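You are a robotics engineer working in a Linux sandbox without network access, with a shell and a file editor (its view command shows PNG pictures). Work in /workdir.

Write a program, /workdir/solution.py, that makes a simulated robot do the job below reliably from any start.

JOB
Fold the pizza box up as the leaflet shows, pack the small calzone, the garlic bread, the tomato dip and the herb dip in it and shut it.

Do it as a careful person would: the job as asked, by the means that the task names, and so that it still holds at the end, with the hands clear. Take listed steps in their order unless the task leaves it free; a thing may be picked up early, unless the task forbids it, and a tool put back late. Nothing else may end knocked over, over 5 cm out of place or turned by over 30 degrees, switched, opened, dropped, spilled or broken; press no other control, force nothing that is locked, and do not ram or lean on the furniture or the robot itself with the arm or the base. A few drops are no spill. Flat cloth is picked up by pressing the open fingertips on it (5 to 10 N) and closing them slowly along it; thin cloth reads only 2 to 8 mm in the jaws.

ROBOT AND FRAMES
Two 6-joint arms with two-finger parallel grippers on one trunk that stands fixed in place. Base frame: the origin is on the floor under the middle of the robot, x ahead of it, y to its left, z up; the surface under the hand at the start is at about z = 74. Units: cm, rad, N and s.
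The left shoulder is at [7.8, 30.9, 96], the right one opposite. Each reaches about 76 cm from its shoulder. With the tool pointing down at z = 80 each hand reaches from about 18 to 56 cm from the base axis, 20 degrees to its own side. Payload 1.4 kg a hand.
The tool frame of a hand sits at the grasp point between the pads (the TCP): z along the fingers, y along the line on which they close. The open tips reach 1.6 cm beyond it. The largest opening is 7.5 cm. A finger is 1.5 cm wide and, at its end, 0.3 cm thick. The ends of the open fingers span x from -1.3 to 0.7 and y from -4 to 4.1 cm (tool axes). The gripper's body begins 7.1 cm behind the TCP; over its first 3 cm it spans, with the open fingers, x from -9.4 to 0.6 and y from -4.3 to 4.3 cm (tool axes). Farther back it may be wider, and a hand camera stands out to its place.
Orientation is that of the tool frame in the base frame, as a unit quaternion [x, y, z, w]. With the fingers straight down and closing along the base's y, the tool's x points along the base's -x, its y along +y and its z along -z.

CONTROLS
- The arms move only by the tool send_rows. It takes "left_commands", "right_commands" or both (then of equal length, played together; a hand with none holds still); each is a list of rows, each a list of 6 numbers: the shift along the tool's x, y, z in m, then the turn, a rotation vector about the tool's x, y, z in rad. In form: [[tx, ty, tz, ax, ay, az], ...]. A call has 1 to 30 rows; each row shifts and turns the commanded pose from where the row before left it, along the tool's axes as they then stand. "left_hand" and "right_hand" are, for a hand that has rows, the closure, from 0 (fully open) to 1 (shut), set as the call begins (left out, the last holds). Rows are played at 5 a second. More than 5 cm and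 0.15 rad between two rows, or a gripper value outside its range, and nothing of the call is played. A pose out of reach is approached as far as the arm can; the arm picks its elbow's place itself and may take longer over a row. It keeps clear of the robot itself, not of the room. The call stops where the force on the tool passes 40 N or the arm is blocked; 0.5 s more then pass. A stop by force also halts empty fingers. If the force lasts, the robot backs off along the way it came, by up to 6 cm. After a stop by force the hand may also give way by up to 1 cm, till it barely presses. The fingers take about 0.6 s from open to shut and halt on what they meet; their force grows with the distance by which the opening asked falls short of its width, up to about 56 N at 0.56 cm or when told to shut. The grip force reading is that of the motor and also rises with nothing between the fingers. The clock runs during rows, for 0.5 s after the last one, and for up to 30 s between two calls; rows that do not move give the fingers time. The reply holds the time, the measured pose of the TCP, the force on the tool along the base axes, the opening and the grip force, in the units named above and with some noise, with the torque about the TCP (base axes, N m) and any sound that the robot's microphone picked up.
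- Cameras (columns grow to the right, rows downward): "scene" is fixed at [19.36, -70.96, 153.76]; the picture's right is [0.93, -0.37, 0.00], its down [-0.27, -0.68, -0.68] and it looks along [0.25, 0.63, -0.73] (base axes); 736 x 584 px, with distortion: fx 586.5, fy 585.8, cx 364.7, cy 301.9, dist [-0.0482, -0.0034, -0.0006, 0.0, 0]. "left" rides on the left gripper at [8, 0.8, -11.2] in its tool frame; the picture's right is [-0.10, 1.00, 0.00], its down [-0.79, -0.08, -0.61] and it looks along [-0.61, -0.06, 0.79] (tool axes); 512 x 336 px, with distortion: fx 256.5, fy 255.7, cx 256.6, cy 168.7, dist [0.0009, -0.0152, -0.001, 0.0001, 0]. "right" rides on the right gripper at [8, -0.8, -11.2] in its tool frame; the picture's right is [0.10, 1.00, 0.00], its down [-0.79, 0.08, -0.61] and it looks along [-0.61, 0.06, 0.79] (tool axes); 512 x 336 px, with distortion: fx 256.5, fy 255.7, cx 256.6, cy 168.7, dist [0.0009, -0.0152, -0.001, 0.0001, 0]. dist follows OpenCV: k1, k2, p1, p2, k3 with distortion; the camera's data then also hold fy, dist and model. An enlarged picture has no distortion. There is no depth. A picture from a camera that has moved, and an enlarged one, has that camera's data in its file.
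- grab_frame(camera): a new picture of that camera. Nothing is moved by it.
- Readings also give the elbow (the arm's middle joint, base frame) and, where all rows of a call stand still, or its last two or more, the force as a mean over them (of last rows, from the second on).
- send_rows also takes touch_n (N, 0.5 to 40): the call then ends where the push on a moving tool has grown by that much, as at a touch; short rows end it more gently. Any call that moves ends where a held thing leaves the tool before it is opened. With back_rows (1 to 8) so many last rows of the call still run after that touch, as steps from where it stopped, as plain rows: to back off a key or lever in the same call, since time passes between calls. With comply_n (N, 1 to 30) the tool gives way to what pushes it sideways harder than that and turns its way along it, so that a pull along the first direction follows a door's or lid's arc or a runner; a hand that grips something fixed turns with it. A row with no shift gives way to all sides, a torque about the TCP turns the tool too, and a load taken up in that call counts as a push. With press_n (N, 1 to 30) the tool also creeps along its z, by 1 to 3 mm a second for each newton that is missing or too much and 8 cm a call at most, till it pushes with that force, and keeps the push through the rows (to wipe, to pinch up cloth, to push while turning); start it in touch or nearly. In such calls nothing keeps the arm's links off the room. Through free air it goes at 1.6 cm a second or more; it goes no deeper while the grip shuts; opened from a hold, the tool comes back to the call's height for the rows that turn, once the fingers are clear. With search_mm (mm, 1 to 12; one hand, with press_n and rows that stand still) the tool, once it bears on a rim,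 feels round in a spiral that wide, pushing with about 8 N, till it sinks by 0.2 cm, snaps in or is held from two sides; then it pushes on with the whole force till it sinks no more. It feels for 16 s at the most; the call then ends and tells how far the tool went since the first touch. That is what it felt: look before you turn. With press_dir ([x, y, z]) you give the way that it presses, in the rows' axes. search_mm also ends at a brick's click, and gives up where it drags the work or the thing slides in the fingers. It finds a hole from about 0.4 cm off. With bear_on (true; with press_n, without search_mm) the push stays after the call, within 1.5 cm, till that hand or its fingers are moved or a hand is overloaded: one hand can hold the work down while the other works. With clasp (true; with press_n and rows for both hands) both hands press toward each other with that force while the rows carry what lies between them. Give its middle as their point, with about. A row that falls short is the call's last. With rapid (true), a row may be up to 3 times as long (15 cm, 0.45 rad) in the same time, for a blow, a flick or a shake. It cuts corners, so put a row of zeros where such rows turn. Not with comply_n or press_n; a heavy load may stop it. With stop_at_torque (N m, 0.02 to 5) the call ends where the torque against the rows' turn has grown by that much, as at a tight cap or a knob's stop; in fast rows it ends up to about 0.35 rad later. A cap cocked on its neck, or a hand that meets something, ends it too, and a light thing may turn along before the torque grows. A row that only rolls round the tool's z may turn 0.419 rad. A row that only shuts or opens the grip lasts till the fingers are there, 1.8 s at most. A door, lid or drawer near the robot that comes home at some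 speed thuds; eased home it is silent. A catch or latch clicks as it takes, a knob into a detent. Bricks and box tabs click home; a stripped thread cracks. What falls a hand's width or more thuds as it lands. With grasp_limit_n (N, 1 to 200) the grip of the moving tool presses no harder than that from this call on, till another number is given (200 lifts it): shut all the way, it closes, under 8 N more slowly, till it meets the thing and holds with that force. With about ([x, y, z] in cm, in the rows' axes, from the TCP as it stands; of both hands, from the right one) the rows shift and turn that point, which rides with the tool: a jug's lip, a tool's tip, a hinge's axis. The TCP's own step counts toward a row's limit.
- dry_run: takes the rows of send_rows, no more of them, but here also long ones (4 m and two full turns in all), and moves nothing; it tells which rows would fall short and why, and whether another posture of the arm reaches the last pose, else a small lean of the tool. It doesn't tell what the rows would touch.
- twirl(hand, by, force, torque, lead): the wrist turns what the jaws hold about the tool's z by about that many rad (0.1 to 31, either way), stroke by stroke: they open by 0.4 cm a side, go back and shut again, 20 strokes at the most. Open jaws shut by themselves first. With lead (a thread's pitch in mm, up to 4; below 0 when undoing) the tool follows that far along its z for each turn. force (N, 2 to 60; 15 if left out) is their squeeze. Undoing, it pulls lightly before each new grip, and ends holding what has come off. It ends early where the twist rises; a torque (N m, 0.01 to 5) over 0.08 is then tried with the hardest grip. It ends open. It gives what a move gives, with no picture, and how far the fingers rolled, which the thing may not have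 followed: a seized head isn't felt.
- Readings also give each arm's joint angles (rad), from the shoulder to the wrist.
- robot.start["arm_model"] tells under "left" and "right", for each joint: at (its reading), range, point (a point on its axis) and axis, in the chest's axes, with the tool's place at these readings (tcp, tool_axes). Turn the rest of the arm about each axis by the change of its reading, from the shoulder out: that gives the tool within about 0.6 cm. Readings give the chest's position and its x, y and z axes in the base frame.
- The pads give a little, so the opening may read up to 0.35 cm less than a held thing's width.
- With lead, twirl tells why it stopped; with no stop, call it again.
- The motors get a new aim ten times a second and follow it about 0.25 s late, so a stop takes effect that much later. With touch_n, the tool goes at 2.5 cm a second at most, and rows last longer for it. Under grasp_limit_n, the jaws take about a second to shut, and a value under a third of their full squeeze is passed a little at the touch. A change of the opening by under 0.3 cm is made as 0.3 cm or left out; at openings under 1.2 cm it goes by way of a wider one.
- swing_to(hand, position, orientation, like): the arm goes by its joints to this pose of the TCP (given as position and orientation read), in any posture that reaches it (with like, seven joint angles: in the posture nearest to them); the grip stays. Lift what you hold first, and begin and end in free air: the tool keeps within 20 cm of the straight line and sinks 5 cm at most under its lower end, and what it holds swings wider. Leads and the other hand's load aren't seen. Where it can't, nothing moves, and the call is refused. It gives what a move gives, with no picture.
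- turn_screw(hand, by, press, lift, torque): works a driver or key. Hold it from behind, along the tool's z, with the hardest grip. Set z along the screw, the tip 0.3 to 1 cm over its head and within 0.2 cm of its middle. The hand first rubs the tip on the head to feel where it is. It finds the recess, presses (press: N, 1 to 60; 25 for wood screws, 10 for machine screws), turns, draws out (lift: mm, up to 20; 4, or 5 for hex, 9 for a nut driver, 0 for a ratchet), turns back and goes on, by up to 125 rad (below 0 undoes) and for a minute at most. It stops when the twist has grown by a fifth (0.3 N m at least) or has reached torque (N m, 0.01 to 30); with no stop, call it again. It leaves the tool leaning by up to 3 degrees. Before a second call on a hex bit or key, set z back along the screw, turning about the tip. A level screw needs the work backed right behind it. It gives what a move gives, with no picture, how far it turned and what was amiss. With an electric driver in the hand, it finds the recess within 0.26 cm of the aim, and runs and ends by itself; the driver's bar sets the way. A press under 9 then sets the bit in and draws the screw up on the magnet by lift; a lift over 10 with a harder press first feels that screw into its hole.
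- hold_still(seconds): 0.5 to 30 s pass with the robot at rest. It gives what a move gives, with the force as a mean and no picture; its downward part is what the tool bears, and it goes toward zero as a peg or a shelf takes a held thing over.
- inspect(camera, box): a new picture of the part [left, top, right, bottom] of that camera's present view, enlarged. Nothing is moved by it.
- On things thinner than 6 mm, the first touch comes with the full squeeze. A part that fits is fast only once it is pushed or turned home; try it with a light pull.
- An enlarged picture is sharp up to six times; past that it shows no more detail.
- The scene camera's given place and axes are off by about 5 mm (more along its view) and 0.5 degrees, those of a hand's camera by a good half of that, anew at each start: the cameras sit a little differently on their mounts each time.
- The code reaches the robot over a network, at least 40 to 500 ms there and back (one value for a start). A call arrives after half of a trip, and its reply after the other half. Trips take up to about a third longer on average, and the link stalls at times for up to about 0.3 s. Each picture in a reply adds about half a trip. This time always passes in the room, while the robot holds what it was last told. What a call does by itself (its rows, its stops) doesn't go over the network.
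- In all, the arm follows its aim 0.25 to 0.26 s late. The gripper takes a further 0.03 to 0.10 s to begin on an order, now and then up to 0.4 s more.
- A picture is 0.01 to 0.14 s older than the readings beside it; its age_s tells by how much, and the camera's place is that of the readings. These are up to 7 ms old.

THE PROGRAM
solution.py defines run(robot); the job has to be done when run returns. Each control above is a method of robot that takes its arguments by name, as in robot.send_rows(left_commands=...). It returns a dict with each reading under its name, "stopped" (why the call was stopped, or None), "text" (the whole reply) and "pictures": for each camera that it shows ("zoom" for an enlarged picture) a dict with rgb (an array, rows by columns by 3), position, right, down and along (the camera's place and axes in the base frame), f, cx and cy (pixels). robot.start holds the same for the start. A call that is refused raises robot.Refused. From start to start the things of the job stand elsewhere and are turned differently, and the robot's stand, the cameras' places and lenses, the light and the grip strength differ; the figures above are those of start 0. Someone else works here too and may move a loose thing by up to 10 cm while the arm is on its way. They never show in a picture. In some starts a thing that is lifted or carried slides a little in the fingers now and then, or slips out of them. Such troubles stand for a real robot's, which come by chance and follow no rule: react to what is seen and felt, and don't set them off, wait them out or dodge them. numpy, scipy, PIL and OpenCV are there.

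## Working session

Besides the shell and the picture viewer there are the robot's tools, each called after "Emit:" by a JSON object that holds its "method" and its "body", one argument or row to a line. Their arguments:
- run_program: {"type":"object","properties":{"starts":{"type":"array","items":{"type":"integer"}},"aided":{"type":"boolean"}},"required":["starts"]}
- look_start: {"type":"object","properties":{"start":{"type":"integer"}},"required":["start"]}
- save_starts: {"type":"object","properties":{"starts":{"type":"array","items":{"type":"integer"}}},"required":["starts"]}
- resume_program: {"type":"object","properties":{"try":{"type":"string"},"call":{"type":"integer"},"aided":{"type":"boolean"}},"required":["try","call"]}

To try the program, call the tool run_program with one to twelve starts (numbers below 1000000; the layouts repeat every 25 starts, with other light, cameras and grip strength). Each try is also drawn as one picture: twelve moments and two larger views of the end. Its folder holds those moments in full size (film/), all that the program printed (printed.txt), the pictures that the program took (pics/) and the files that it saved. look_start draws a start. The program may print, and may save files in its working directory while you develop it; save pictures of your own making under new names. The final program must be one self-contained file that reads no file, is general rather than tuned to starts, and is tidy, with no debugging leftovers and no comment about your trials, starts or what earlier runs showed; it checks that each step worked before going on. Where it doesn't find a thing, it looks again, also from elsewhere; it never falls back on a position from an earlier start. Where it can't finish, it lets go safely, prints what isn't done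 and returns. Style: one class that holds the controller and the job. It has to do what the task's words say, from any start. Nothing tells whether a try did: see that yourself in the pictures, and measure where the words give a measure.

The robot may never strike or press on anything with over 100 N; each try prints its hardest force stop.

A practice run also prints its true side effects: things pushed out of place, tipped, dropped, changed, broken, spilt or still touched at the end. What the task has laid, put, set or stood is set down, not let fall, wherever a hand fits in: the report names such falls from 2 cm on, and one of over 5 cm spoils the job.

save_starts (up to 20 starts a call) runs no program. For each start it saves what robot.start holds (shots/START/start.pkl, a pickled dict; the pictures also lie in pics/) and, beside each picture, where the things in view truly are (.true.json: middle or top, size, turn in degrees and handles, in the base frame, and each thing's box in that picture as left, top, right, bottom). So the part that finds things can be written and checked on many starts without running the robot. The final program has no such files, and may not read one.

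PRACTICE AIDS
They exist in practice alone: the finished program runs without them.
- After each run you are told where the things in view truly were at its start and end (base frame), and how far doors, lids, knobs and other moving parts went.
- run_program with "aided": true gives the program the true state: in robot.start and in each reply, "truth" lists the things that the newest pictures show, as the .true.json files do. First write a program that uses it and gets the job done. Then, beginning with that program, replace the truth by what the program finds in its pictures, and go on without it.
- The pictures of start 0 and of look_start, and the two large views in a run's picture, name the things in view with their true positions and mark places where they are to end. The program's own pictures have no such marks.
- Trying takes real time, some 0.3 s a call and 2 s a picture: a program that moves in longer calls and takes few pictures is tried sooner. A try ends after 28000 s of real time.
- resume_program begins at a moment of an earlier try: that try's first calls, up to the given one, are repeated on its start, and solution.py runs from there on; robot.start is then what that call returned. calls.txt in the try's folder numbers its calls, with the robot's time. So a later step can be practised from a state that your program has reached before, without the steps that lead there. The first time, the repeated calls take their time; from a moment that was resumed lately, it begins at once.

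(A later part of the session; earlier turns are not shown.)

```bash
cd /workdir && sed -n 1,420p src/f_steps.py
```

```text
    # ------------------------------------------------------------ holding and sliding the box

    def press(self, way, newtons):
        self.travel(way.hand, way.poses[0], way.width)
        self.follow(way.hand, way.poses[1], pace=.7)
        for force in (3, newtons):
            self.push(way.hand, -force * UP)

    def lift_off(self, hand):
        self.push(hand, 0)
        self.follow(hand, shift(0, 0, 3) @ self.goal(hand))

    def hold_down(self, *plans):
        """The rear hand presses on the base where it leaves the front hand room for all its plans."""
        for left in range(3, -1, -1):
            if self.arms[self.rear_hand].force.any():
                return
            if not left:
                raise RuntimeError('the box does not stay in its place')
            box, holds = self.box, self.press_options(itertools.product((-3, 0, 3), (0, 4)))
            works = [self.rate(self.front_hand, options, self.solids(FRONT), box) for options in plans]
            way = self.hold_way(self.rear_hand, holds, 19,
                                lambda body: sum(self.best_beside(ways, body)[0] for ways in works))
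            self.rest(self.front_hand)
            self.press(way, 19)
            self.look(self.front_hand)
            if np.linalg.norm(difference(box, self.box)) > 2.5:
                self.lift_off(self.rear_hand)

    def take(self, hand, squeeze=200):
        """Shuts the hand on a panel."""
        if self.pinch(hand, squeeze) < .1:
            raise RuntimeError('the fingers have missed the card')

    def hold_front(self, height=1.5):
        """The front hand takes the box by its rolled wall."""
        if self.holder is None:
            way = self.handle_way(height, .7)
            self.travel(way.hand, way.poses[0], way.width)
            self.settle(way.hand, .3)
            self.follow(way.hand, way.poses[1])
            self.settle(way.hand)
            self.take(way.hand)
            self.holder, self.held_at = way.hand, way.poses[1]

    def let_go(self, rise, width=OPEN):
        hand, self.holder = self.holder, None
        self.release(hand, width)
        self.back_off(hand, rise)

    def room_at(self, place, aloft):
        """How much room the box has at a place, among the things and on the table."""
        box = on_table(*place)
        poses = panel_poses(box, self.folds)
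        rim = np.vstack([apply(poses[name], strewn(panel.corners, 1.5)[0]) for name, panel in PANELS.items()])
        rooms = [block_distance(solid, rim).min() - 1.5 for solid in [*self.things.values(), *ROBOT_BODY]]
        return min(*rooms, rim[:, 0].min() - (20 if aloft else 14),
                   self.corners(['base'], box)[:, 0].min() + 1.5 - self.table_edge)

    def best_place(self, liked, plans, aloft):
        """A place near the liked one (x, y, yaw) to which the box can slide and where the plans work."""
        arm, here = self.arms[self.holder], self.state()[:3]
        box, goal, grasp = self.box, arm.goal, np.linalg.inv(self.box) @ self.pose(self.holder)
        if self.front_hand == 'left':
            liked = liked[0], -liked[1], np.sign(here[2]) * 180 - liked[2]
        steps, squeezed = vec(1.5, 2.5, 4), min(-1, self.room_at(here, False) - .5)

        @functools.cache
        def work(offset):
            try:
                self.box = on_table(*liked + steps * offset)
                held = self.best(self.holder, [option([grasp])], PANELS, alone=True)
                arm.goal = held.q[0]
                return held.cost + sum(plan().cost for plan in plans)
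            except RuntimeError:
                return np.inf
            finally:
                self.box, arm.goal = box, goal

        @functools.cache
        def cost(offset):
            place = liked + steps * offset
            lack = max(0, -self.room_at(place, aloft))
            if lack > 1 or any(self.room_at(on_way, False) < squeezed for on_way in np.linspace(here, place, 6)[1:-1]):
                return np.inf
            return work(offset) + 6 * lack + np.square(offset).sum() / 15

        def around(offset, most=1):
            return [tuple(np.add(offset, step)) for step in itertools.product((-1, 0, 1), repeat=3)
                    if 0 < np.abs(step).sum() <= most]

        def risk(offset):
            return 1.5 * np.isinf(list(map(work, around(offset)))).sum()

        offsets = sorted(itertools.product(range(-4, 9), range(-8, 7), range(-8, 7)),
                         key=lambda offset: np.linalg.norm(offset) + 3 * np.mod(offset, 2).sum())
        best = better = next((offset for offset in offsets if cost(offset) < np.inf), None)
        if best is None:
            raise RuntimeError('there is no place for the box where the hands can work on it')
        while better:
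            best, least = better, cost(better) + risk(better) - .1
            better = next((offset for offset in sorted(around(best, 3 if risk(best) else 1), key=cost)
                           if cost(offset) < least and cost(offset) + risk(offset) < least), None)
        self.P('place', liked + steps * best, 'cost %.1f+%.1f' % (cost(best), risk(best)), work.cache_info().currsize)
        return on_table(*liked + steps * best)

    def bring(self, liked, *plans, aloft=False):
        """The holding hand slides the box to where the plans work; returns the way of the first."""
        hand, target = self.holder, self.best_place(liked, plans, aloft)
        for _ in range(2):
            if np.linalg.norm(difference(self.box, target) * np.repeat([1, 30], 3)) > 1.5:
                self.rest(OTHER[hand])
                self.held_at = target @ np.linalg.inv(self.box) @ self.goal(hand)
                self.follow(hand, self.held_at, 0, pace=1)
                self.settle(hand, .3)
                self.box = target
                self.look(OTHER[hand])
        return plans[0]()

    def take_aloft(self, way):
        """The holding hand tips the box, and the other closes on a panel."""
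        box, moves = self.box, way.moves
        if way.lift:
            self.rest(way.hand)
            self.together({self.holder: moves @ self.held_at})
            self.settle(self.holder, .3)
        try:
            self.box = moves[-1] @ box
            self.travel(way.hand, way.poses[0], OPEN)
        finally:
            self.box = box
        self.settle(way.hand, .5)
        self.follow(way.hand, way.poses[1])
        self.settle(way.hand, .3)
        self.note('around', way.hand, pic=True)
        self.take(way.hand)

    def until(self, least):
        """Counts the attempts while a crease is folded less than it should be."""
        for attempt in range(5):
            short = [name for name, angle in least.items() if self.folds[name] < angle - attempt]
            if not short:
                return
            if attempt < 4:
                yield attempt
        raise RuntimeError('the %s does not stay folded' % short[0])

    # ------------------------------------------------------------ folding the tray

    def raise_front(self):
        """Takes the front end of the blank up, and ends with the front hand shut on it."""
        hand = self.front_hand
        self.hold_down(self.raise_options())
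        for _ in range(4):
            way, inward = self.best(hand, self.raise_options(), FRONT), self.box[:3, 1]
            over, planted, at_edge = way.poses[:3]
            if self.folds['front'] < 5:
                self.travel(hand, over, way.width)
                self.follow(hand, shift(0, 0, .9) @ planted)
                self.settle(hand)
                for loosening in (True, False):
                    self.follow(hand, planted, -3 * UP, pace=.3)
                    self.follow(hand, at_edge, 5 * inward - 3 * UP, pace=.15)
                    self.note('edge', hand)
                    if loosening:
                        self.follow(hand, [shift(0, 0, z) @ at_edge for z in (1.6, .6)], 5 * inward, pace=.5)
                        self.follow(hand, shift(0, 0, .6) @ planted, 0, pace=.3)
            else:
                self.travel(hand, shift(-1.5 * inward) @ over, way.width)
                self.follow(hand, shift(.5 * UP - 1.5 * inward) @ planted)
                self.settle(hand)
                self.follow(hand, shift(.5 * UP + .5 * inward) @ at_edge, 5 * inward, pace=.5)
            self.follow(hand, way.poses[3:6], 5 * inward, pace=.8)
            self.follow(hand, way.poses[6:-1], 2 * inward)
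            self.note('upright', hand, pic=True)
            if self.pinch(hand) > .1:
                self.follow(hand, way.poses[-1], 0)
                self.folds['front'], self.holder, self.held_at = way.angle, hand, way.poses[-1]
                return
            self.look(hand, 'front')
        raise RuntimeError('the front wall does not come up')

    def take_blank(self):
        """The front hand takes the blank by its raised front end, to slide it about."""
        self.raise_front()
        self.lift_off(self.rear_hand)
        self.look(self.rear_hand, 'front')

    def lean_outward(self):
        """Takes a new hold on the front wall, from which the blank can be tipped away from the robot."""
        self.rest(self.rear_hand)
        way = self.handle_way(3, 0, 80, 20)
        self.release(way.hand, 1.3)
        self.follow(way.hand, way.poses[1])
        self.settle(way.hand, .3)
        self.take(way.hand)
        self.held_at = way.poses[1]
        self.look(self.rear_hand)

    def start_sides(self):
        """Flat sides cannot be picked up, so the blank is tipped by its front wall to crease them."""
        for side in (self.far, self.near):
            name = side + ' side'
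            for _ in self.until({name: 32}):
                if self.holder is None:
                    self.take_blank()
                if side == self.near:
                    self.lean_outward()
                way = self.bring((39, -9, 10), lambda: self.side_way(name), aloft=side == self.near)
                self.take_aloft(way)
                moves = way.moves
                askew = difference(moves[-1] @ way.poses[2], way.poses[1])
                along = [nudge(move @ way.poses[2], askew * share ** 4)
                         for move, share in zip(moves, np.linspace(0, 1, len(moves)))]
                self.together({self.holder: moves[::-1] @ self.held_at, way.hand: along[::-1]})
                self.follow(way.hand, way.poses[3])
                self.wait(2)
                self.follow(way.hand, way.poses[2])
                self.release(way.hand)
                self.follow(way.hand, way.poses[4])
                self.push(self.holder, -10 * UP)
                self.push(self.holder, 0)
                self.folds.update({name: 43, side + ' front ear': -10})
                self.look(way.hand, name)

    def lay_front_down(self, plan, liked):
        """Leaves the blank with its front end flat, at a place where the plan works."""
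        hand = self.front_hand
        if self.holder is None and not feasible(plan):
            self.take_blank()
        if self.holder == hand:
            self.bring(liked, plan, self.flatten_way)
            self.rest(self.rear_hand)
            self.let_go(9)
            self.folds['front'] = 45
            self.look(hand, 'front')
        for _ in range(3):
            if self.folds['front'] < 22:
                return
            way = self.flatten_way()
            self.rest(self.rear_hand)
            self.travel(hand, way.poses[0], 0)
            self.follow(hand, way.poses[1:], pace=1.2)
            self.push(hand, -8 * UP)
            self.lift_off(hand)
            self.folds['front'] = 14
            self.look(hand, 'front')
        raise RuntimeError('the front wall does not lie down')

    def raise_side(self, side):
        """Bends a side over till it stays upright, and holds it while its front ear is folded in."""
        name, ear, hand = side + ' side', side + ' front ear', self.rear_hand
        for _ in self.until({name: 74, ear: 60}):
            self.lay_front_down(lambda: self.overbend_way(name), (39, -9, 10))
            self.rest(self.front_hand)
            way = self.overbend_way(name)
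            self.travel(hand, way.poses[0], OPEN)
            self.follow(hand, way.poses[1])
            self.settle(hand, .3)
            self.take(hand)
            if self.folds[name] < 78:
                self.follow(hand, way.poses[2:5 if self.folds[ear] < 30 else 4], -3 * UP)
                self.wait(15)
                self.note('over', hand, pic=True)
                self.follow(hand, way.poses[5], 0)
                self.folds[side + ' back ear'] -= 5
            self.follow(hand, way.poses[6], -5 * UP)
            self.folds[name], self.holder = 85, hand
            self.held_at = shift((self.pose(hand) - way.poses[6])[2, 3] * UP) @ way.poses[6]
            self.follow(hand, self.held_at, -3 * UP)
            self.look(self.front_hand, name)
            if self.folds[ear] < 60:
                ahead = {self.near: lambda: self.overbend_way(self.far + ' side'),
                         self.far: lambda: self.sweep_way(self.near + ' back ear', 115, alone=True)}
                self.bring((39, -3, 21), lambda: self.ear_way(ear), ahead[side])
                self.fold_front_ear(ear)
            self.let_go(5, 4)
            self.rest(hand)
            self.look(self.front_hand, name, ear)

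    def fold_front_ear(self, name):
        hand = self.front_hand
        self.push(self.holder, -10 * UP)
        self.look(hand)
        way = self.ear_way(name)
        self.travel(hand, way.poses[0], OPEN)
        self.follow(hand, shift(1.5 * UP) @ way.poses[1])
        self.settle(hand, .3)
        self.follow(hand, way.poses[1], -2 * UP, pace=.5)
        self.push(hand, -8 * UP)
        self.follow(hand, way.poses[2], width=3.5, pace=3)
        self.follow(hand, way.poses[3:-2], 0, OPEN, pace=1.2)
        self.settle(hand, .4)
        self.wait(2)
        self.note('ear', hand, pic=True)
        self.note('by', self.holder)
        self.follow(hand, way.poses[-2:])
        self.folds[name] = 78

    def sweep(self, name, way, seconds):
        hand = way.hand
        self.travel(hand, shift(5 * UP) @ way.poses[0], 0)
        self.follow(hand, way.poses[:-1])
        self.follow(hand, way.poses[-1], pace=.7)
        self.settle(hand, .2)
        self.wait(seconds)
        self.note('swept', hand, pic=True)
        self.follow(hand, [*way.poses[-2:0:-1], shift(5 * UP) @ way.poses[1]])

    def raise_sides(self):
        for side in (self.near, self.far):
            self.raise_side(side)

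    def fold_back_ears(self):
        for _ in self.until(dict.fromkeys(BACK_EARS, 40)):
            self.lay_front_down(self.back_ears_way, (41, -3, 21))
            self.rest(self.rear_hand)
            self.press(self.back_ears_way(), 15)
            self.look(self.rear_hand)
            for name in BACK_EARS:
                if self.folds[name] < 40:
                    self.sweep(name, self.sweep_way(name, 115), 1)
                    self.folds[name] = 60
            self.look(self.rear_hand, *BACK_EARS)
            self.lift_off(self.front_hand)

    def stroke(self, table):
        """Leads the front hand through a table of places, openings and forces at the front wall."""
        way = self.roll_way(table, alone=False)
        self.travel(way.hand, way.poses[0], way.width)
        forces = np.array([self.box[:3, :3] @ (0, y, z) for *_, y, z in table])
        for width, rows in itertools.groupby(range(1, len(table)), lambda k: table[k][3]):
            rows = list(rows)
            self.follow(way.hand, way.poses[rows], forces[rows], width, pace=1)
        width = self.pinch(way.hand, rows=6)
        self.note('stroke', way.hand, pic=True)
        return width

    def seat_tabs(self):
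        """With the rolled wall lightly between the fingers, draws it down till the tabs click.

        Where that is not enough, the hand leans over, so that its rail presses on the wall too.
        """
        hand = self.front_hand
        for _ in range(12):
            self.release(hand, 1.5)
            pose = self.goal(hand)
            if self.pulls >= 3:
                with contextlib.suppress(RuntimeError):
                    pose = self.leaning_way().poses[0]
            self.follow(hand, shift(0, 0, TABLE + 2.2 - apply(pose, TIP * UP)[2]) @ pose)
            self.settle(hand, .4)
            width = self.pinch(hand, 8, rows=8)
            self.note('held %.1f N' % self.reading[hand + '_finger_force'], hand, pic=True)
            if width > 1.15:
                self.pinch(hand, rows=6)
                continue
            along, _, height = apply(np.linalg.inv(self.box) @ self.pose(hand), RAIL)
            if abs(along) < 9 and height < 8.8:
                self.arms[hand].contact = RAIL
                self.P('rail at %.1f %.1f' % (along, height))
            newtons = np.linspace(10, 42, 16).clip(max=30)
            self.follow(hand, [self.goal(hand)] * len(newtons), np.outer(newtons, -UP))
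            self.note('seat', hand, pic=True)
            self.pulls += 1
            if self.tabs_are_in():
                return

    def tabs_are_in(self):
        """A click between two calls goes unheard, so a wall that stands after seven pulls counts too."""
        return self.clicks >= 2 or self.pulls >= 7

    def look_at_front(self):
        square = dict.fromkeys(FRONT + SIDES, 90)
        if self.clicks < 2:
            self.look(self.front_hand, *FRONT[:3])
        else:
            self.folds.update(square)
            self.look(self.front_hand, 'front')
        if self.folds['front'] < 82:
            self.clicks = self.pulls = 0
        if self.tabs_are_in():
            self.folds.update(square)

    def crease_front(self):
        """Bends the front wall up against the ears, and slides the box to where it can be rolled."""
        self.raise_front()
        hand, hinge = self.front_hand, self.box @ self.hinge('front')
        self.follow(hand, turn(hinge[:3, 0], self.folds['front'] - 94, hinge[:3, 3]) @ self.held_at)
        self.wait(5)
        self.follow(hand, self.held_at)
        self.lift_off(self.rear_hand)
        self.bring((39, -5, 12), self.roll_way, lambda: self.roll_way(RETUCK),
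                   lambda: self.best(hand, self.leaning_options(), FRONT, alone=True))
        self.rest(self.rear_hand)
        self.let_go(9)
        self.folds['front'] = 52
        self.look(hand, 'front')

    def roll_front(self):
        """Raises the front wall, rolls the inner wall over the ears and seats its tabs."""
        hand = self.front_hand
        for _ in range(8):
            if self.folds['front'] > 82:
                self.press_wall_top()
            if self.tabs_are_in():
                return
            rolled = self.folds['top'] + self.folds['inner']
            if rolled < 28 and self.folds['front'] < 42:
                self.crease_front()
                continue
            table = HOOK if rolled < 28 else TUCK if rolled < 56 else RETUCK
            if not feasible(lambda: self.roll_way(table, alone=False)):
                self.lift_off(self.rear_hand)
            self.hold_down(*map(self.roll_options, {table, TUCK}), self.leaning_options())
            width = self.stroke(table)
            if .6 < width < 2.2 and self.tip(hand)[2] < TABLE + 4:
                self.seat_tabs()
            elif table == HOOK:
```

```bash
cd /workdir && sed -n 421,840p src/f_steps.py
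```

```text
                self.release(hand)
                self.back_off(hand, 6)
                self.folds['top'] = 42
                self.look(hand, 'front', 'top')
                continue
            elif width > 2.2:
                self.lift_off(self.rear_hand)
            self.release(hand, OPEN if width > 2.2 else 4)
            self.back_off(hand, 8)
            self.look_at_front()
        raise RuntimeError('the tabs do not go into their slots')

    def press_wall_top(self):
        """Presses the seated tabs fully home."""
        hand = self.front_hand
        if self.arms[self.rear_hand].force.any():
            self.lift_off(self.rear_hand)
        self.rest(self.rear_hand)
        way = self.best(hand, self.press_options([(0, -9.6)], 5.3, OPEN, (90, 270), 18), FRONT)
        self.travel(hand, way.poses[0], OPEN)
        self.follow(hand, shift(.7 * UP) @ way.poses[1])
        self.settle(hand)
        self.follow(hand, way.poses[1], pace=.5)
        for newtons in (10, 18, 26):
            self.push(hand, -newtons * UP)
        self.note('top', hand, pic=True)
        self.lift_off(hand)
        self.look_at_front()

    # ------------------------------------------------------------ creasing the lid

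    def set_back_ears(self):
        """The back wall gets past the ears only if these stay square."""
        for name in BACK_EARS:
            for attempt in self.until({name: 87}):
                self.hold_front()
                way = self.bring((39, -3, 20), lambda: self.sweep_way(name, 158))
                self.push(self.holder, -8 * UP)
                self.sweep(name, way, 10 + 5 * attempt)
                self.folds[name] = 90
                self.look(way.hand, name)

    def raise_lid(self):
        hand = self.rear_hand
        for _ in range(3):
            if self.hinge('flap')[2, 3] > 7:
                return
            self.hold_front()
            way = self.bring((43, -17, 19), self.lift_way, aloft=True)
            self.take_aloft(way)
            moves = way.moves
            down = [nudge(way.poses[1], difference(*way.poses[1:3]) * share) for share in np.linspace(0, 1, len(moves))]
            self.together({self.holder: moves[::-1] @ self.held_at, hand: down})
            self.push(self.holder, -10 * UP)
            self.follow(hand, way.poses[3:5], [self.box[:3, :3] @ polar(0, a, 2) for a in (115, 85)])
            self.wait(5)
            self.note('up', hand, pic=True)
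            self.follow(hand, way.poses[[3, 5]], 0)
            self.release(hand)
            self.follow(hand, way.poses[6])
            self.folds.update(back=20, lid=20)
            self.look(hand, 'back', 'lid')
        raise RuntimeError('the lid does not stay up')

    def fold_wings(self):
        hand = self.rear_hand
        for name, liked in ((self.far + ' wing', (43, -17, 19)), (self.near + ' wing', (44, -20, 17))):
            for attempt in self.until({name: 81}):
                self.raise_lid()
                self.hold_front()
                way = self.bring(liked, lambda: self.wing_way(name), aloft=True)
                self.take_aloft(way)
                self.push(self.holder, -8 * UP)
                self.follow(hand, way.poses[2:5])
                self.settle(hand, .3)
                self.wait(12 + 6 * attempt)
                self.note('over', hand, pic=True)
                self.follow(hand, way.poses[5])
                self.release(hand, 4)
                self.follow(hand, way.poses[6])
                self.back_off(hand, 2)
                self.follow(self.holder, self.held_at, pace=1)
                self.folds[name] = 88
                self.look(hand, 'back', 'lid', name)

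    def fold_flap(self):
        hand = self.rear_hand
        for _ in self.until({'flap': 45}):
            self.raise_lid()
            self.hold_front()
            way = self.bring((40, -12, 13), self.flap_way, aloft=True)
            self.push(self.holder, -8 * UP)
            self.travel(hand, way.poses[0], OPEN)
            self.follow(hand, way.poses[1])
            self.settle(hand, .3)
            self.take(hand)
            self.follow(hand, way.poses[2:4])
            self.settle(hand, .3)
            self.wait(8)
            self.note('over', hand, pic=True)
            self.follow(hand, way.poses[4:7])
            self.release(hand)
            self.follow(hand, way.poses[7])
            self.folds.update(back=10, lid=20, flap=58)
            self.look(hand, *LID[:3])
        self.hold_front()
        self.bring_for_shutting()
        self.let_go(6, 3)
        self.rest(hand)
        self.look(self.front_hand, 'back', 'lid')

    # ------------------------------------------------------------ packing

    def holds(self, hand):
        return self.reading[hand + '_grip_width'] > self.arms[hand].width + .3

    def close_on(self, item, way):
        """Lowers the hand around an item, for domed food till it touches down, and shuts it gently."""
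        hand, grasp, size = way.hand, way.poses[1], item.size[1]
        opening = size + (.9 if way.handier is None else 1.7)
        self.follow(hand, shift(0, 0, .9) @ grasp, pace=1)
        self.settle(hand, .25)
        self.follow(hand, grasp, width=opening, pace=.4)
        if item.round:
            self.settle(hand, .2)
        else:
            self.push(hand, -4 * UP)
            self.slacken(hand)
            self.push(hand, -3 * UP)
        width = self.grip(hand, size - 2.2, rows=12, grasp_limit_n=item.squeeze)
        self.note('picked %.1f N' % self.reading[hand + '_finger_force'], hand)
        return self.holds(hand) and width < opening - .7

    def pick(self, name, hand, target):
        """Takes an item lightly, so that it can be set down at the target; returns the way there."""
        item = ITEMS[name]
        for again in range(4):
            before = self.places[name]
            self.locate(name, hand)
            steady = again and apart(before, self.places[name]) < .6
            way = self.moving_way(name, hand, target)
            self.travel(hand, way.poses[0], OPEN)
            self.settle(hand, .25)
            seen = self.spot(name, self.view(hand))
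            if (2 if seen is None else apart(seen, self.places[name])) > (2.5 if steady else 1.3):
                continue
            if self.close_on(item, way):
                return way
            self.release(hand)
            self.follow(hand, way.poses[0])
        raise RuntimeError('the %s cannot be taken' % name)

    def move_item(self, name, hand, target):
        """Picks an item up and sets it down at a pose, unless it slips out on the way."""
        self.rest(OTHER[hand])
        way = self.pick(name, hand, target)
        above, down = way.setting.poses
        route = np.concatenate([way.poses[1:], way.carrying.poses, [shift(0, 0, 1.2) @ down]])
        try:
            for poses in (route[1], route[2:-1], route[-1]):
                self.follow(hand, poses, 0, pace=2.5)
                self.settle(hand, .3)
                if not self.holds(hand):
                    self.grip(hand, OPEN)
                    return self.lift_off(hand)
            self.follow(hand, shift(0, 0, -.1) @ down, pace=.4)
        except RuntimeError:
            reached = np.linalg.norm((route - self.pose(hand))[:, :3, 3], axis=1).argmin()
            self.holder, self.held_at = hand, route[reached::-1]
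            raise
        self.note('set', hand)
        self.release(hand, way.setting.width)
        self.follow(hand, above)
        self.set_place(name, way.target)

    def make_room(self):
        """Sets dips that stand where the box will be worked on aside."""
        for name in sorted((name for name in ITEMS if 'dip' in name), key=lambda name: -abs(self.places[name][1, 3])):
            for _ in range(3):
                x, y, _ = here = self.places[name][:3, 3]
                if x > 62 or abs(y) > 45:
                    break
                hand = self.side_of(name)
                spots = GRID[cv2.erode(np.uint8(self.bare_table), np.ones((19, 19))) > 0]
                spots = spots[(spots[:, 1] * np.sign(y) > 50) & (spots[:, 0] > self.table_edge + 5)
                              & (np.linalg.norm((spots - self.arms[hand].point[0])[:, :2], axis=1) < 52)]
                for solid in self.solids([name])[1:]:
                    spots = spots[block_distance(solid, spots) > 7]
                if not len(spots):
                    break
                self.move_item(name, hand, shift(spots[np.linalg.norm(spots - here, axis=1).argmin()]))
                self.locate(name, hand)
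        for hand in HANDS:
            self.rest(hand)

    def grasp_cost(self, name, *gone):
        """How hard an item is to take, once some others have gone."""
        ways = self.rate(self.side_of(name), self.grasp_options(ITEMS[name]),
                         self.solids([name, *gone]), self.places[name])
        return ways[0].cost if ways else 99

    def on_board(self):
        return [name for name in ITEMS if self.places[name][2, 3] > TABLE + BOARD.size[2] / 2]

    def draw_board(self, hand, heading, distance):
        """Slides the board along the table, with the fingertips pressed on it."""
        self.rest(OTHER[hand])
        self.press(self.drawing_way(hand, heading), 21)
        start, force = self.tip(hand), 3 * heading - 21 * UP
        for share in (.5, .8, .8):
            missing = distance - (self.tip(hand) - start) @ heading
            self.follow(hand, shift(share * missing * heading) @ self.goal(hand), force, pace=.3)
            self.note('drawn', hand)
        self.release(hand, 0)
        self.lift_off(hand)

    def bring_in_reach(self, name, hand):
        """Food at the end of the reach is drawn nearer with its board, by less than 4 cm in all."""
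        for _ in range(3):
            self.find_board(name, [self.locate(food, hand) for food in self.on_board()])
            if self.board_drawn > 2.3 or self.grasp_cost(name, *ITEMS) < 4.2:
                return
            before = self.places[name]
            toward = unit((self.arms[hand].point[0] - before[:3, 3]) * (1, 1, 0))
            self.draw_board(hand, toward, 3.8 - self.board_drawn)
            self.locate(name, hand)
            self.board_drawn += apart(before, self.places[name])

    def pack(self, name):
        hand, item = self.side_of(name), ITEMS[name]
        if name in self.on_board() and self.grasp_cost(name, *ITEMS) > 4.2:
            self.bring_in_reach(name, hand)
        if name == 'calzone' and self.grasp_cost(name) > min(self.grasp_cost(name, 'garlic bread') + 3, 7):
            self.pack('garlic bread')
        for left in range(5, -1, -1):
            facing = self.box @ turn(UP, 180 * (self.front_hand == 'left'))
            target = facing @ shift(*item.place, CARD) @ turn(UP, 90)
            miss = np.linalg.inv(target) @ self.places[name]
            askew = 0 if item.round else 4 * abs(miss[1, 0])
            if max(np.linalg.norm(miss[:2, 3]), askew) < 1.5 + self.variety:
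                return
            if left:
                self.move_item(name, hand, target)
                self.look(hand)
                self.locate(name, hand)
        raise RuntimeError('the %s does not get to its place' % name)

    # ------------------------------------------------------------ shutting

    def bring_for_shutting(self):
        self.bring((40, -12, 9), self.swing_way, self.brace_way, self.cradle_way, aloft=True)

    def astride(self, way, stance, force=None):
        """Aims that take the rear hand to one of its stances astride the lid's crease."""
        k = list(ASTRIDE).index(stance) - len(ASTRIDE)
        return self.course(way.hand, way.poses[k], way.forces[k] if force is None else force, STRADDLE, 1)

    def straddle(self, way):
        """The rear hand opens, keeps one finger on the lid and takes the other down the back wall."""
        for _ in range(3):
            for stance in ('wide', 'over'):
                self.send({way.hand: self.astride(way, stance)})
                self.note(stance, way.hand)
            if (self.pose(way.hand) - self.goal(way.hand))[2, 3] < 1.6:
                break
        else:
            raise RuntimeError('a finger catches on the lid')
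        for stance in ('eased', 'holding'):
            self.send({way.hand: self.astride(way, stance)})
        self.note('holding', way.hand)

    def swing_lid_over(self):
        """The rear hand swings the lid over while the front hand keeps the box from sliding."""
        front, rear = self.front_hand, self.rear_hand
        self.hold_front(2.6)
        if not feasible(self.swing_way, self.brace_way, self.cradle_way):
            self.bring_for_shutting()
        self.push(front, -12 * UP)
        self.look(rear, *LID[:3])
        way, brace, backward = self.swing_way(), self.brace_way(), self.box[:3, 1]
        self.P('brace', brace.cost, brace.q[3])
        self.travel(rear, way.poses[0], 0)
        self.push(front, 2.5 * backward - 12 * UP)
        self.follow(rear, way.poses[1:-len(ASTRIDE)], way.forces[1:-len(ASTRIDE)], pace=1.2)
        self.wait(5)
        self.note('swung', rear)
        self.note('swung', front, pic=True)
        if apart(self.pose(rear), self.goal(rear)) > 2.5 or (self.goal(front) - self.pose(front))[:3, 3] @ backward > 1.3:
            raise RuntimeError('the back wall does not come up')
        self.release(front, 1.5)
        self.holder = None
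        self.follow(front, brace.poses[:-2], 2.5 * backward, brace.width)
        self.straddle(way)
        self.note('over', front, pic=True)
        self.follow(front, brace.poses[-2:], 0)
        return way

    def tuck_flap(self, swing):
        """The front hand bends the flap in and leads it behind the front wall; the rear hand bears the push."""
        front, rear = self.front_hand, self.rear_hand
        way, backward = self.cradle_way(), self.box[:3, 1]
        higher = shift((self.box @ self.hinge('flap') - way.creases[0])[:3, 3])
        self.travel(front, higher @ way.poses[0], way.widths[0])
        self.follow(front, [higher @ way.poses[1], way.poses[1]], pace=.8)
        self.settle(front, .3)
        self.send({rear: self.astride(swing, 'eased', -1.5 * backward)})
        self.note('cradle', front)
        for pose, width, crease, (lid, _, newtons) in zip(way.poses[2:], way.widths, way.creases, CRADLE):
            force = crease[:3, :3] @ (0, newtons, 1.3)
            self.send({front: self.course(front, pose, force, width, .6),
                       rear: self.astride(swing, 'eased', -(force @ backward) * backward)})
            self.note('cradle', front, pic=lid > 80)
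        self.send({front: self.course(front, way.poses[-1], 2 * backward - 2 * UP), rear: self.astride(swing, 'home')})
        self.note('home', rear)
        self.release(front, 6)
        self.back_off(front, 5)
        self.folds.update(back=88, lid=84, flap=88)

    def is_shut(self):
        return self.lid_angle() > 177

    def flap_is_in(self):
        return self.lid_angle() > 180.5 or self.lid_angle() > 167 and self.folds['flap'] > 82

    def lower_lid(self):
        """Ends with the flap behind the front wall and the rear hand holding the lid down."""
        front, rear = self.front_hand, self.rear_hand
        if self.lid_angle() < 137:
            way = self.swing_lid_over()
        else:
            way = self.swing_way()
            self.rest(front)
            self.travel(rear, way.poses[0], way.width)
            self.send({rear: self.astride(way, 'over', 0)})
        for _ in range(3):
            self.send({rear: self.astride(way, 'holding')})
            self.folds.update(back=89, lid=62, flap=60)
            self.look(front, 'lid', 'flap')
            if not self.flap_is_in():
                self.tuck_flap(way)
                self.look(front, 'lid', 'flap')
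            if self.flap_is_in():
                return
        raise RuntimeError('the flap does not go in')

    def shut(self):
        front, rear = self.front_hand, self.rear_hand
        for name in ITEMS:
            self.things.pop(name, None)
        self.rest(rear)
        self.look(front)
        if not self.is_shut():
            self.lower_lid()
        self.press(self.best(front, self.press_options([(0, -7)], 5.2, 0, most=21), PANELS), 18)
        self.push(rear, 0)
        self.back_off(rear, 6)
        self.wait(5)
        if self.tip(front)[2] > TABLE + 5.4:
            raise RuntimeError('the lid does not go all the way down')
        self.lift_off(front)
        self.rest(rear)
        self.folds.update(back=88, lid=93, flap=86)
        self.look(front, 'lid')
        self.rest(front)
        if not self.is_shut():
            raise RuntimeError('the lid does not stay shut')

    # ------------------------------------------------------------ the whole job

    def stand_clear(self):
        """Puts down and lets go of what the hands hold, and takes them out of the way."""
        for hand in sorted(HANDS, key=lambda hand: hand == self.holder):
            moves = [functools.partial(self.release, hand, min(OPEN, self.reading[hand + '_grip_width'] + 3.5)),
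                     functools.partial(self.back_off, hand, 6), functools.partial(self.lift_off, hand),
                     functools.partial(self.rest, hand)]
            if hand == self.holder:
                moves.insert(0, functools.partial(self.follow, hand, self.held_at, 0))
            for move in moves:
                with contextlib.suppress(RuntimeError, self.robot.Refused):
                    move()
        self.holder = None

    def steps(self):
        """What is to be done, how, and which creases that may leave at any angle."""
        return [('find the box', self.calibrate, None),
                ('find the food', self.find_things, None),
                ('make room', self.make_room, None),
                ('crease the sides', self.start_sides, ('front', *SIDES)),
                ('raise the sides and fold the front ears in', self.raise_sides, ('front', *SIDES, *FRONT[3:])),
                ('fold the back ears in', self.fold_back_ears, ('front', *BACK_EARS)),
                ('roll the front wall', self.roll_front, FRONT[:3]),
                ('square the back ears', self.set_back_ears, BACK_EARS),
                ('raise the lid and fold its wings in', self.fold_wings, LID),
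                ('fold the flap in', self.fold_flap, LID[:3]),
                *[('pack the ' + name, functools.partial(self.pack, name), ()) for name in ITEMS],
                ('shut the box', self.shut, LID[:3])]

    def attempt(self, what, step, creases):
        """Tries a step up to three times, each time from what the cameras then show."""
        for again in range(3):
            self.variety = 1.5 * again
            try:
                if again and creases is not None:
                    self.look(HANDS[again % 2], *creases)
                step()
                return True
            except (RuntimeError, self.robot.Refused) as trouble:
                print('Could not %s: %s.' % (what, trouble))
                self.stand_clear()
        return False

    def run(self):
        steps = self.steps()
        while steps and self.attempt(*steps[0]):
            steps.pop(0)
        print('Not done: %s.' % ', '.join(step[0] for step in steps) if steps else 'The box is packed and shut.')
```

```bash
cd /workdir && cat > dev/final.py <<'EOF'
# builds the final solution.py: all of src/ without the logging lines
import glob, re, ast, sys
src = ''.join(open(f).read() for f in sorted(glob.glob('/workdir/src/[a-z]_*.py')))
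out = ''.join(l for l in src.splitlines(True) if not re.match(r'\s*self\.(P|note|tracked)\(', l))
tree = ast.parse(out)
open(sys.argv[1] if len(sys.argv) > 1 else '/workdir/solution.py', 'w').write(out)
lines = out.splitlines()
print(len(lines), 'lines;', 'over 110:', sum(len(l) > 110 for l in lines), 'over 120:', [i + 1 for i, l in enumerate(lines) if len(l) > 120])
loads = {n.id for n in ast.walk(tree) if isinstance(n, ast.Name) and isinstance(n.ctx, ast.Load)}
attrs = {n.attr for n in ast.walk(tree) if isinstance(n, ast.Attribute) and isinstance(n.ctx, ast.Load)}
for n in ast.walk(tree):
    if isinstance(n, ast.FunctionDef):
        if n.name not in loads | attrs and n.name not in ('run', '__init__'): print('unused def', n.name)
        used = {m.id for m in ast.walk(n) if isinstance(m, ast.Name) and isinstance(m.ctx, ast.Load)}
        made = {m.id for m in ast.walk(n) if isinstance(m, ast.Name) and isinstance(m.ctx, ast.Store)} | {a.arg for a in n.args.args}
        if made - used - {'_'}: print('unused in', n.name, made - used - {'_'})
    if isinstance(n, ast.Attribute) and isinstance(n.ctx, ast.Store) and n.attr not in attrs: print('unused attr', n.attr, n.lineno)
for n in tree.body:
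    if isinstance(n, ast.Assign):
        for m in ast.walk(n):
            if isinstance(m, ast.Name) and isinstance(m.ctx, ast.Store) and m.id not in loads: print('unused const', m.id)
    if isinstance(n, (ast.Import, ast.ImportFrom)):
        for a in n.names:
            if (a.asname or a.name) not in loads: print('unused import', a.name)
EOF
python3 dev/final.py tmp/final_try.py; python3 -m pyflakes --version; python3 -m pycodestyle --version; awk 'length>110 {print FILENAME":"FNR": "length}' tmp/final_try.py | wc -l; grep -n "^$" -c tmp/final_try.py
```

```text
2504 lines; over 110: 32 over 120: [1289, 1596, 1609, 2376]
unused in sweep {'name'}
unused in tuck_flap {'lid'}
32
339
python3.13: No module named pyflakes
python3.13: No module named pycodestyle
```

```bash
cd /workdir && for f in src/*.py; do awk -v f=$f 'length>110 && $0 !~ /self\.(P|note|tracked)\(/ {print f":"FNR":"$0}' $f; done
```

```text
src/b_vision.py:184:    telling *= clear[:, :-6] * clear[:, 6:] * np.where(edges.panel[:, None] < 0, 1, fitting * ramp(inner, .2, .35))
src/b_vision.py:219:        best, merit, firmness = best + moves[scores.argmax()], merit[scores.argmax()], firmness[scores.argmax()]
src/c_motion.py:240:        to_upper_arm = np.linalg.norm(body.middle[:, wrist:, None] - body.middle[:, None, :6:2], axis=3).min(2)
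src/c_motion.py:251:            return q, spare, (spare > 8 * margin) & ((q > arm.low + margin) & (q < arm.high - margin)).all((1, 2))
src/d_looking.py:42:            pose = turn(UP, self.random.uniform(0, 360)) @ finger_pose(0, *self.random.uniform((-45, -40), (45, 50)))
src/d_looking.py:95:        self.things['leaflet'] = block(on_table(*leaflet.state) @ LEAFLET_LEAN, (-.3, -21.5, -10), (18, 21.5, 30))
src/d_looking.py:109:            firmness = edges.camera_slopes.T * edges.weight * edges.bare @ edges.camera_slopes + np.eye(6) / 99
src/d_looking.py:188:                ways = self.vantages(hand, [self.corners(names or ['base']).mean(0)], (22 + len(views), 34 + len(views)), 25)
src/e_ways.py:27:        return [option([shift(x, y, height + z + .55 * abs(sin(lean))) @ turn(UP, yaw) @ finger_pose(0, lean=lean)
src/e_ways.py:61:        options = [option([hinge @ finger_pose(polar(0, angle, z), 90 - angle, lean, roll) for z in (7.5, height)],
src/e_ways.py:72:        for along, tilt, lean, roll in itertools.product((-5, 0, 5), range(10, 41, 10), range(-45, 46, 15), (0, 180)):
src/e_ways.py:87:        options = [option([hinge @ finger_pose(polar(along, a, r), tilt * (1 - a / 80), lean, roll) for a, r in way],
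src/e_ways.py:119:                poses = [finger_pose(vec(away * (x + lead), y, z + low - width * sin(tilt)), tilt, lean, roll, width)
src/e_ways.py:186:            way = ((lift, -5, 0, askew), (0, 30, 6, 10), (0, 52, 15, bent / 2), (0, 75, 25, bent), (0, 40, 6, 0))
src/e_ways.py:190:                around, away = poses[0] @ shift(0, -2 * sin(askew) * cos(roll), 0), shift(0, 0, -5.5 / cos(lean))
src/e_ways.py:217:                around, away = poses[0] @ shift(0, -2.5 * sin(askew) * cos(roll), 0), shift(0, 0, -4.5 / cos(lean))
src/e_ways.py:233:        options = [option([finger_pose(vec(0, y, z), -tilt, lean, roll, -width) for y, z, tilt, *_, width in way],
src/e_ways.py:244:        options = [option([hinge @ finger_pose(vec(grasp[0, 3], y, z), tilt, first + (lean - first) * tilt / 56, roll, 3)
src/e_ways.py:257:            poses = [finger_pose(outer, tilt, lean, roll, width) for (outer, _), tilt, width in zip(tips, tilts, widths)]
src/e_ways.py:273:        for (along, yaw), tilt, lean, roll in itertools.product(grips, item.tilts, range(-52, 53, 4), (0, 180)):
src/e_ways.py:320:                heights = np.interp(shares, (rising - .2, rising, .61, 1), (2, height, height, min(height, 7.5)))
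src/e_ways.py:322:                poses[:, :3, 3] += np.c_[bow * np.sin(np.pi * shares), heights] @ [unit(np.cross(UP, step[:3])), UP]
src/e_ways.py:334:        for way in self.rate(hand, self.grasp_options(ITEMS[name]), self.solids([name]), self.places[name])[:60]:
src/f_steps.py:85:            if lack > 1 or any(self.room_at(on_way, False) < squeezed for on_way in np.linspace(here, place, 6)[1:-1]):
src/f_steps.py:472:            down = [nudge(way.poses[1], difference(*way.poses[1:3]) * share) for share in np.linspace(0, 1, len(moves))]
src/f_steps.py:598:        for name in sorted((name for name in ITEMS if 'dip' in name), key=lambda name: -abs(self.places[name][1, 3])):
src/f_steps.py:708:        if apart(self.pose(rear), self.goal(rear)) > 2.5 or (self.goal(front) - self.pose(front))[:3, 3] @ backward > 1.3:
src/f_steps.py:719:        """The front hand bends the flap in and leads it behind the front wall; the rear hand bears the push."""
src/f_steps.py:733:        self.send({front: self.course(front, way.poses[-1], 2 * backward - 2 * UP), rear: self.astride(swing, 'home')})
src/f_steps.py:793:            moves = [functools.partial(self.release, hand, min(OPEN, self.reading[hand + '_grip_width'] + 3.5)),
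src/f_steps.py:809:                ('raise the sides and fold the front ears in', self.raise_sides, ('front', *SIDES, *FRONT[3:])),
src/f_steps.py:836:        print('Not done: %s.' % ', '.join(step[0] for step in steps) if steps else 'The box is packed and shut.')
```

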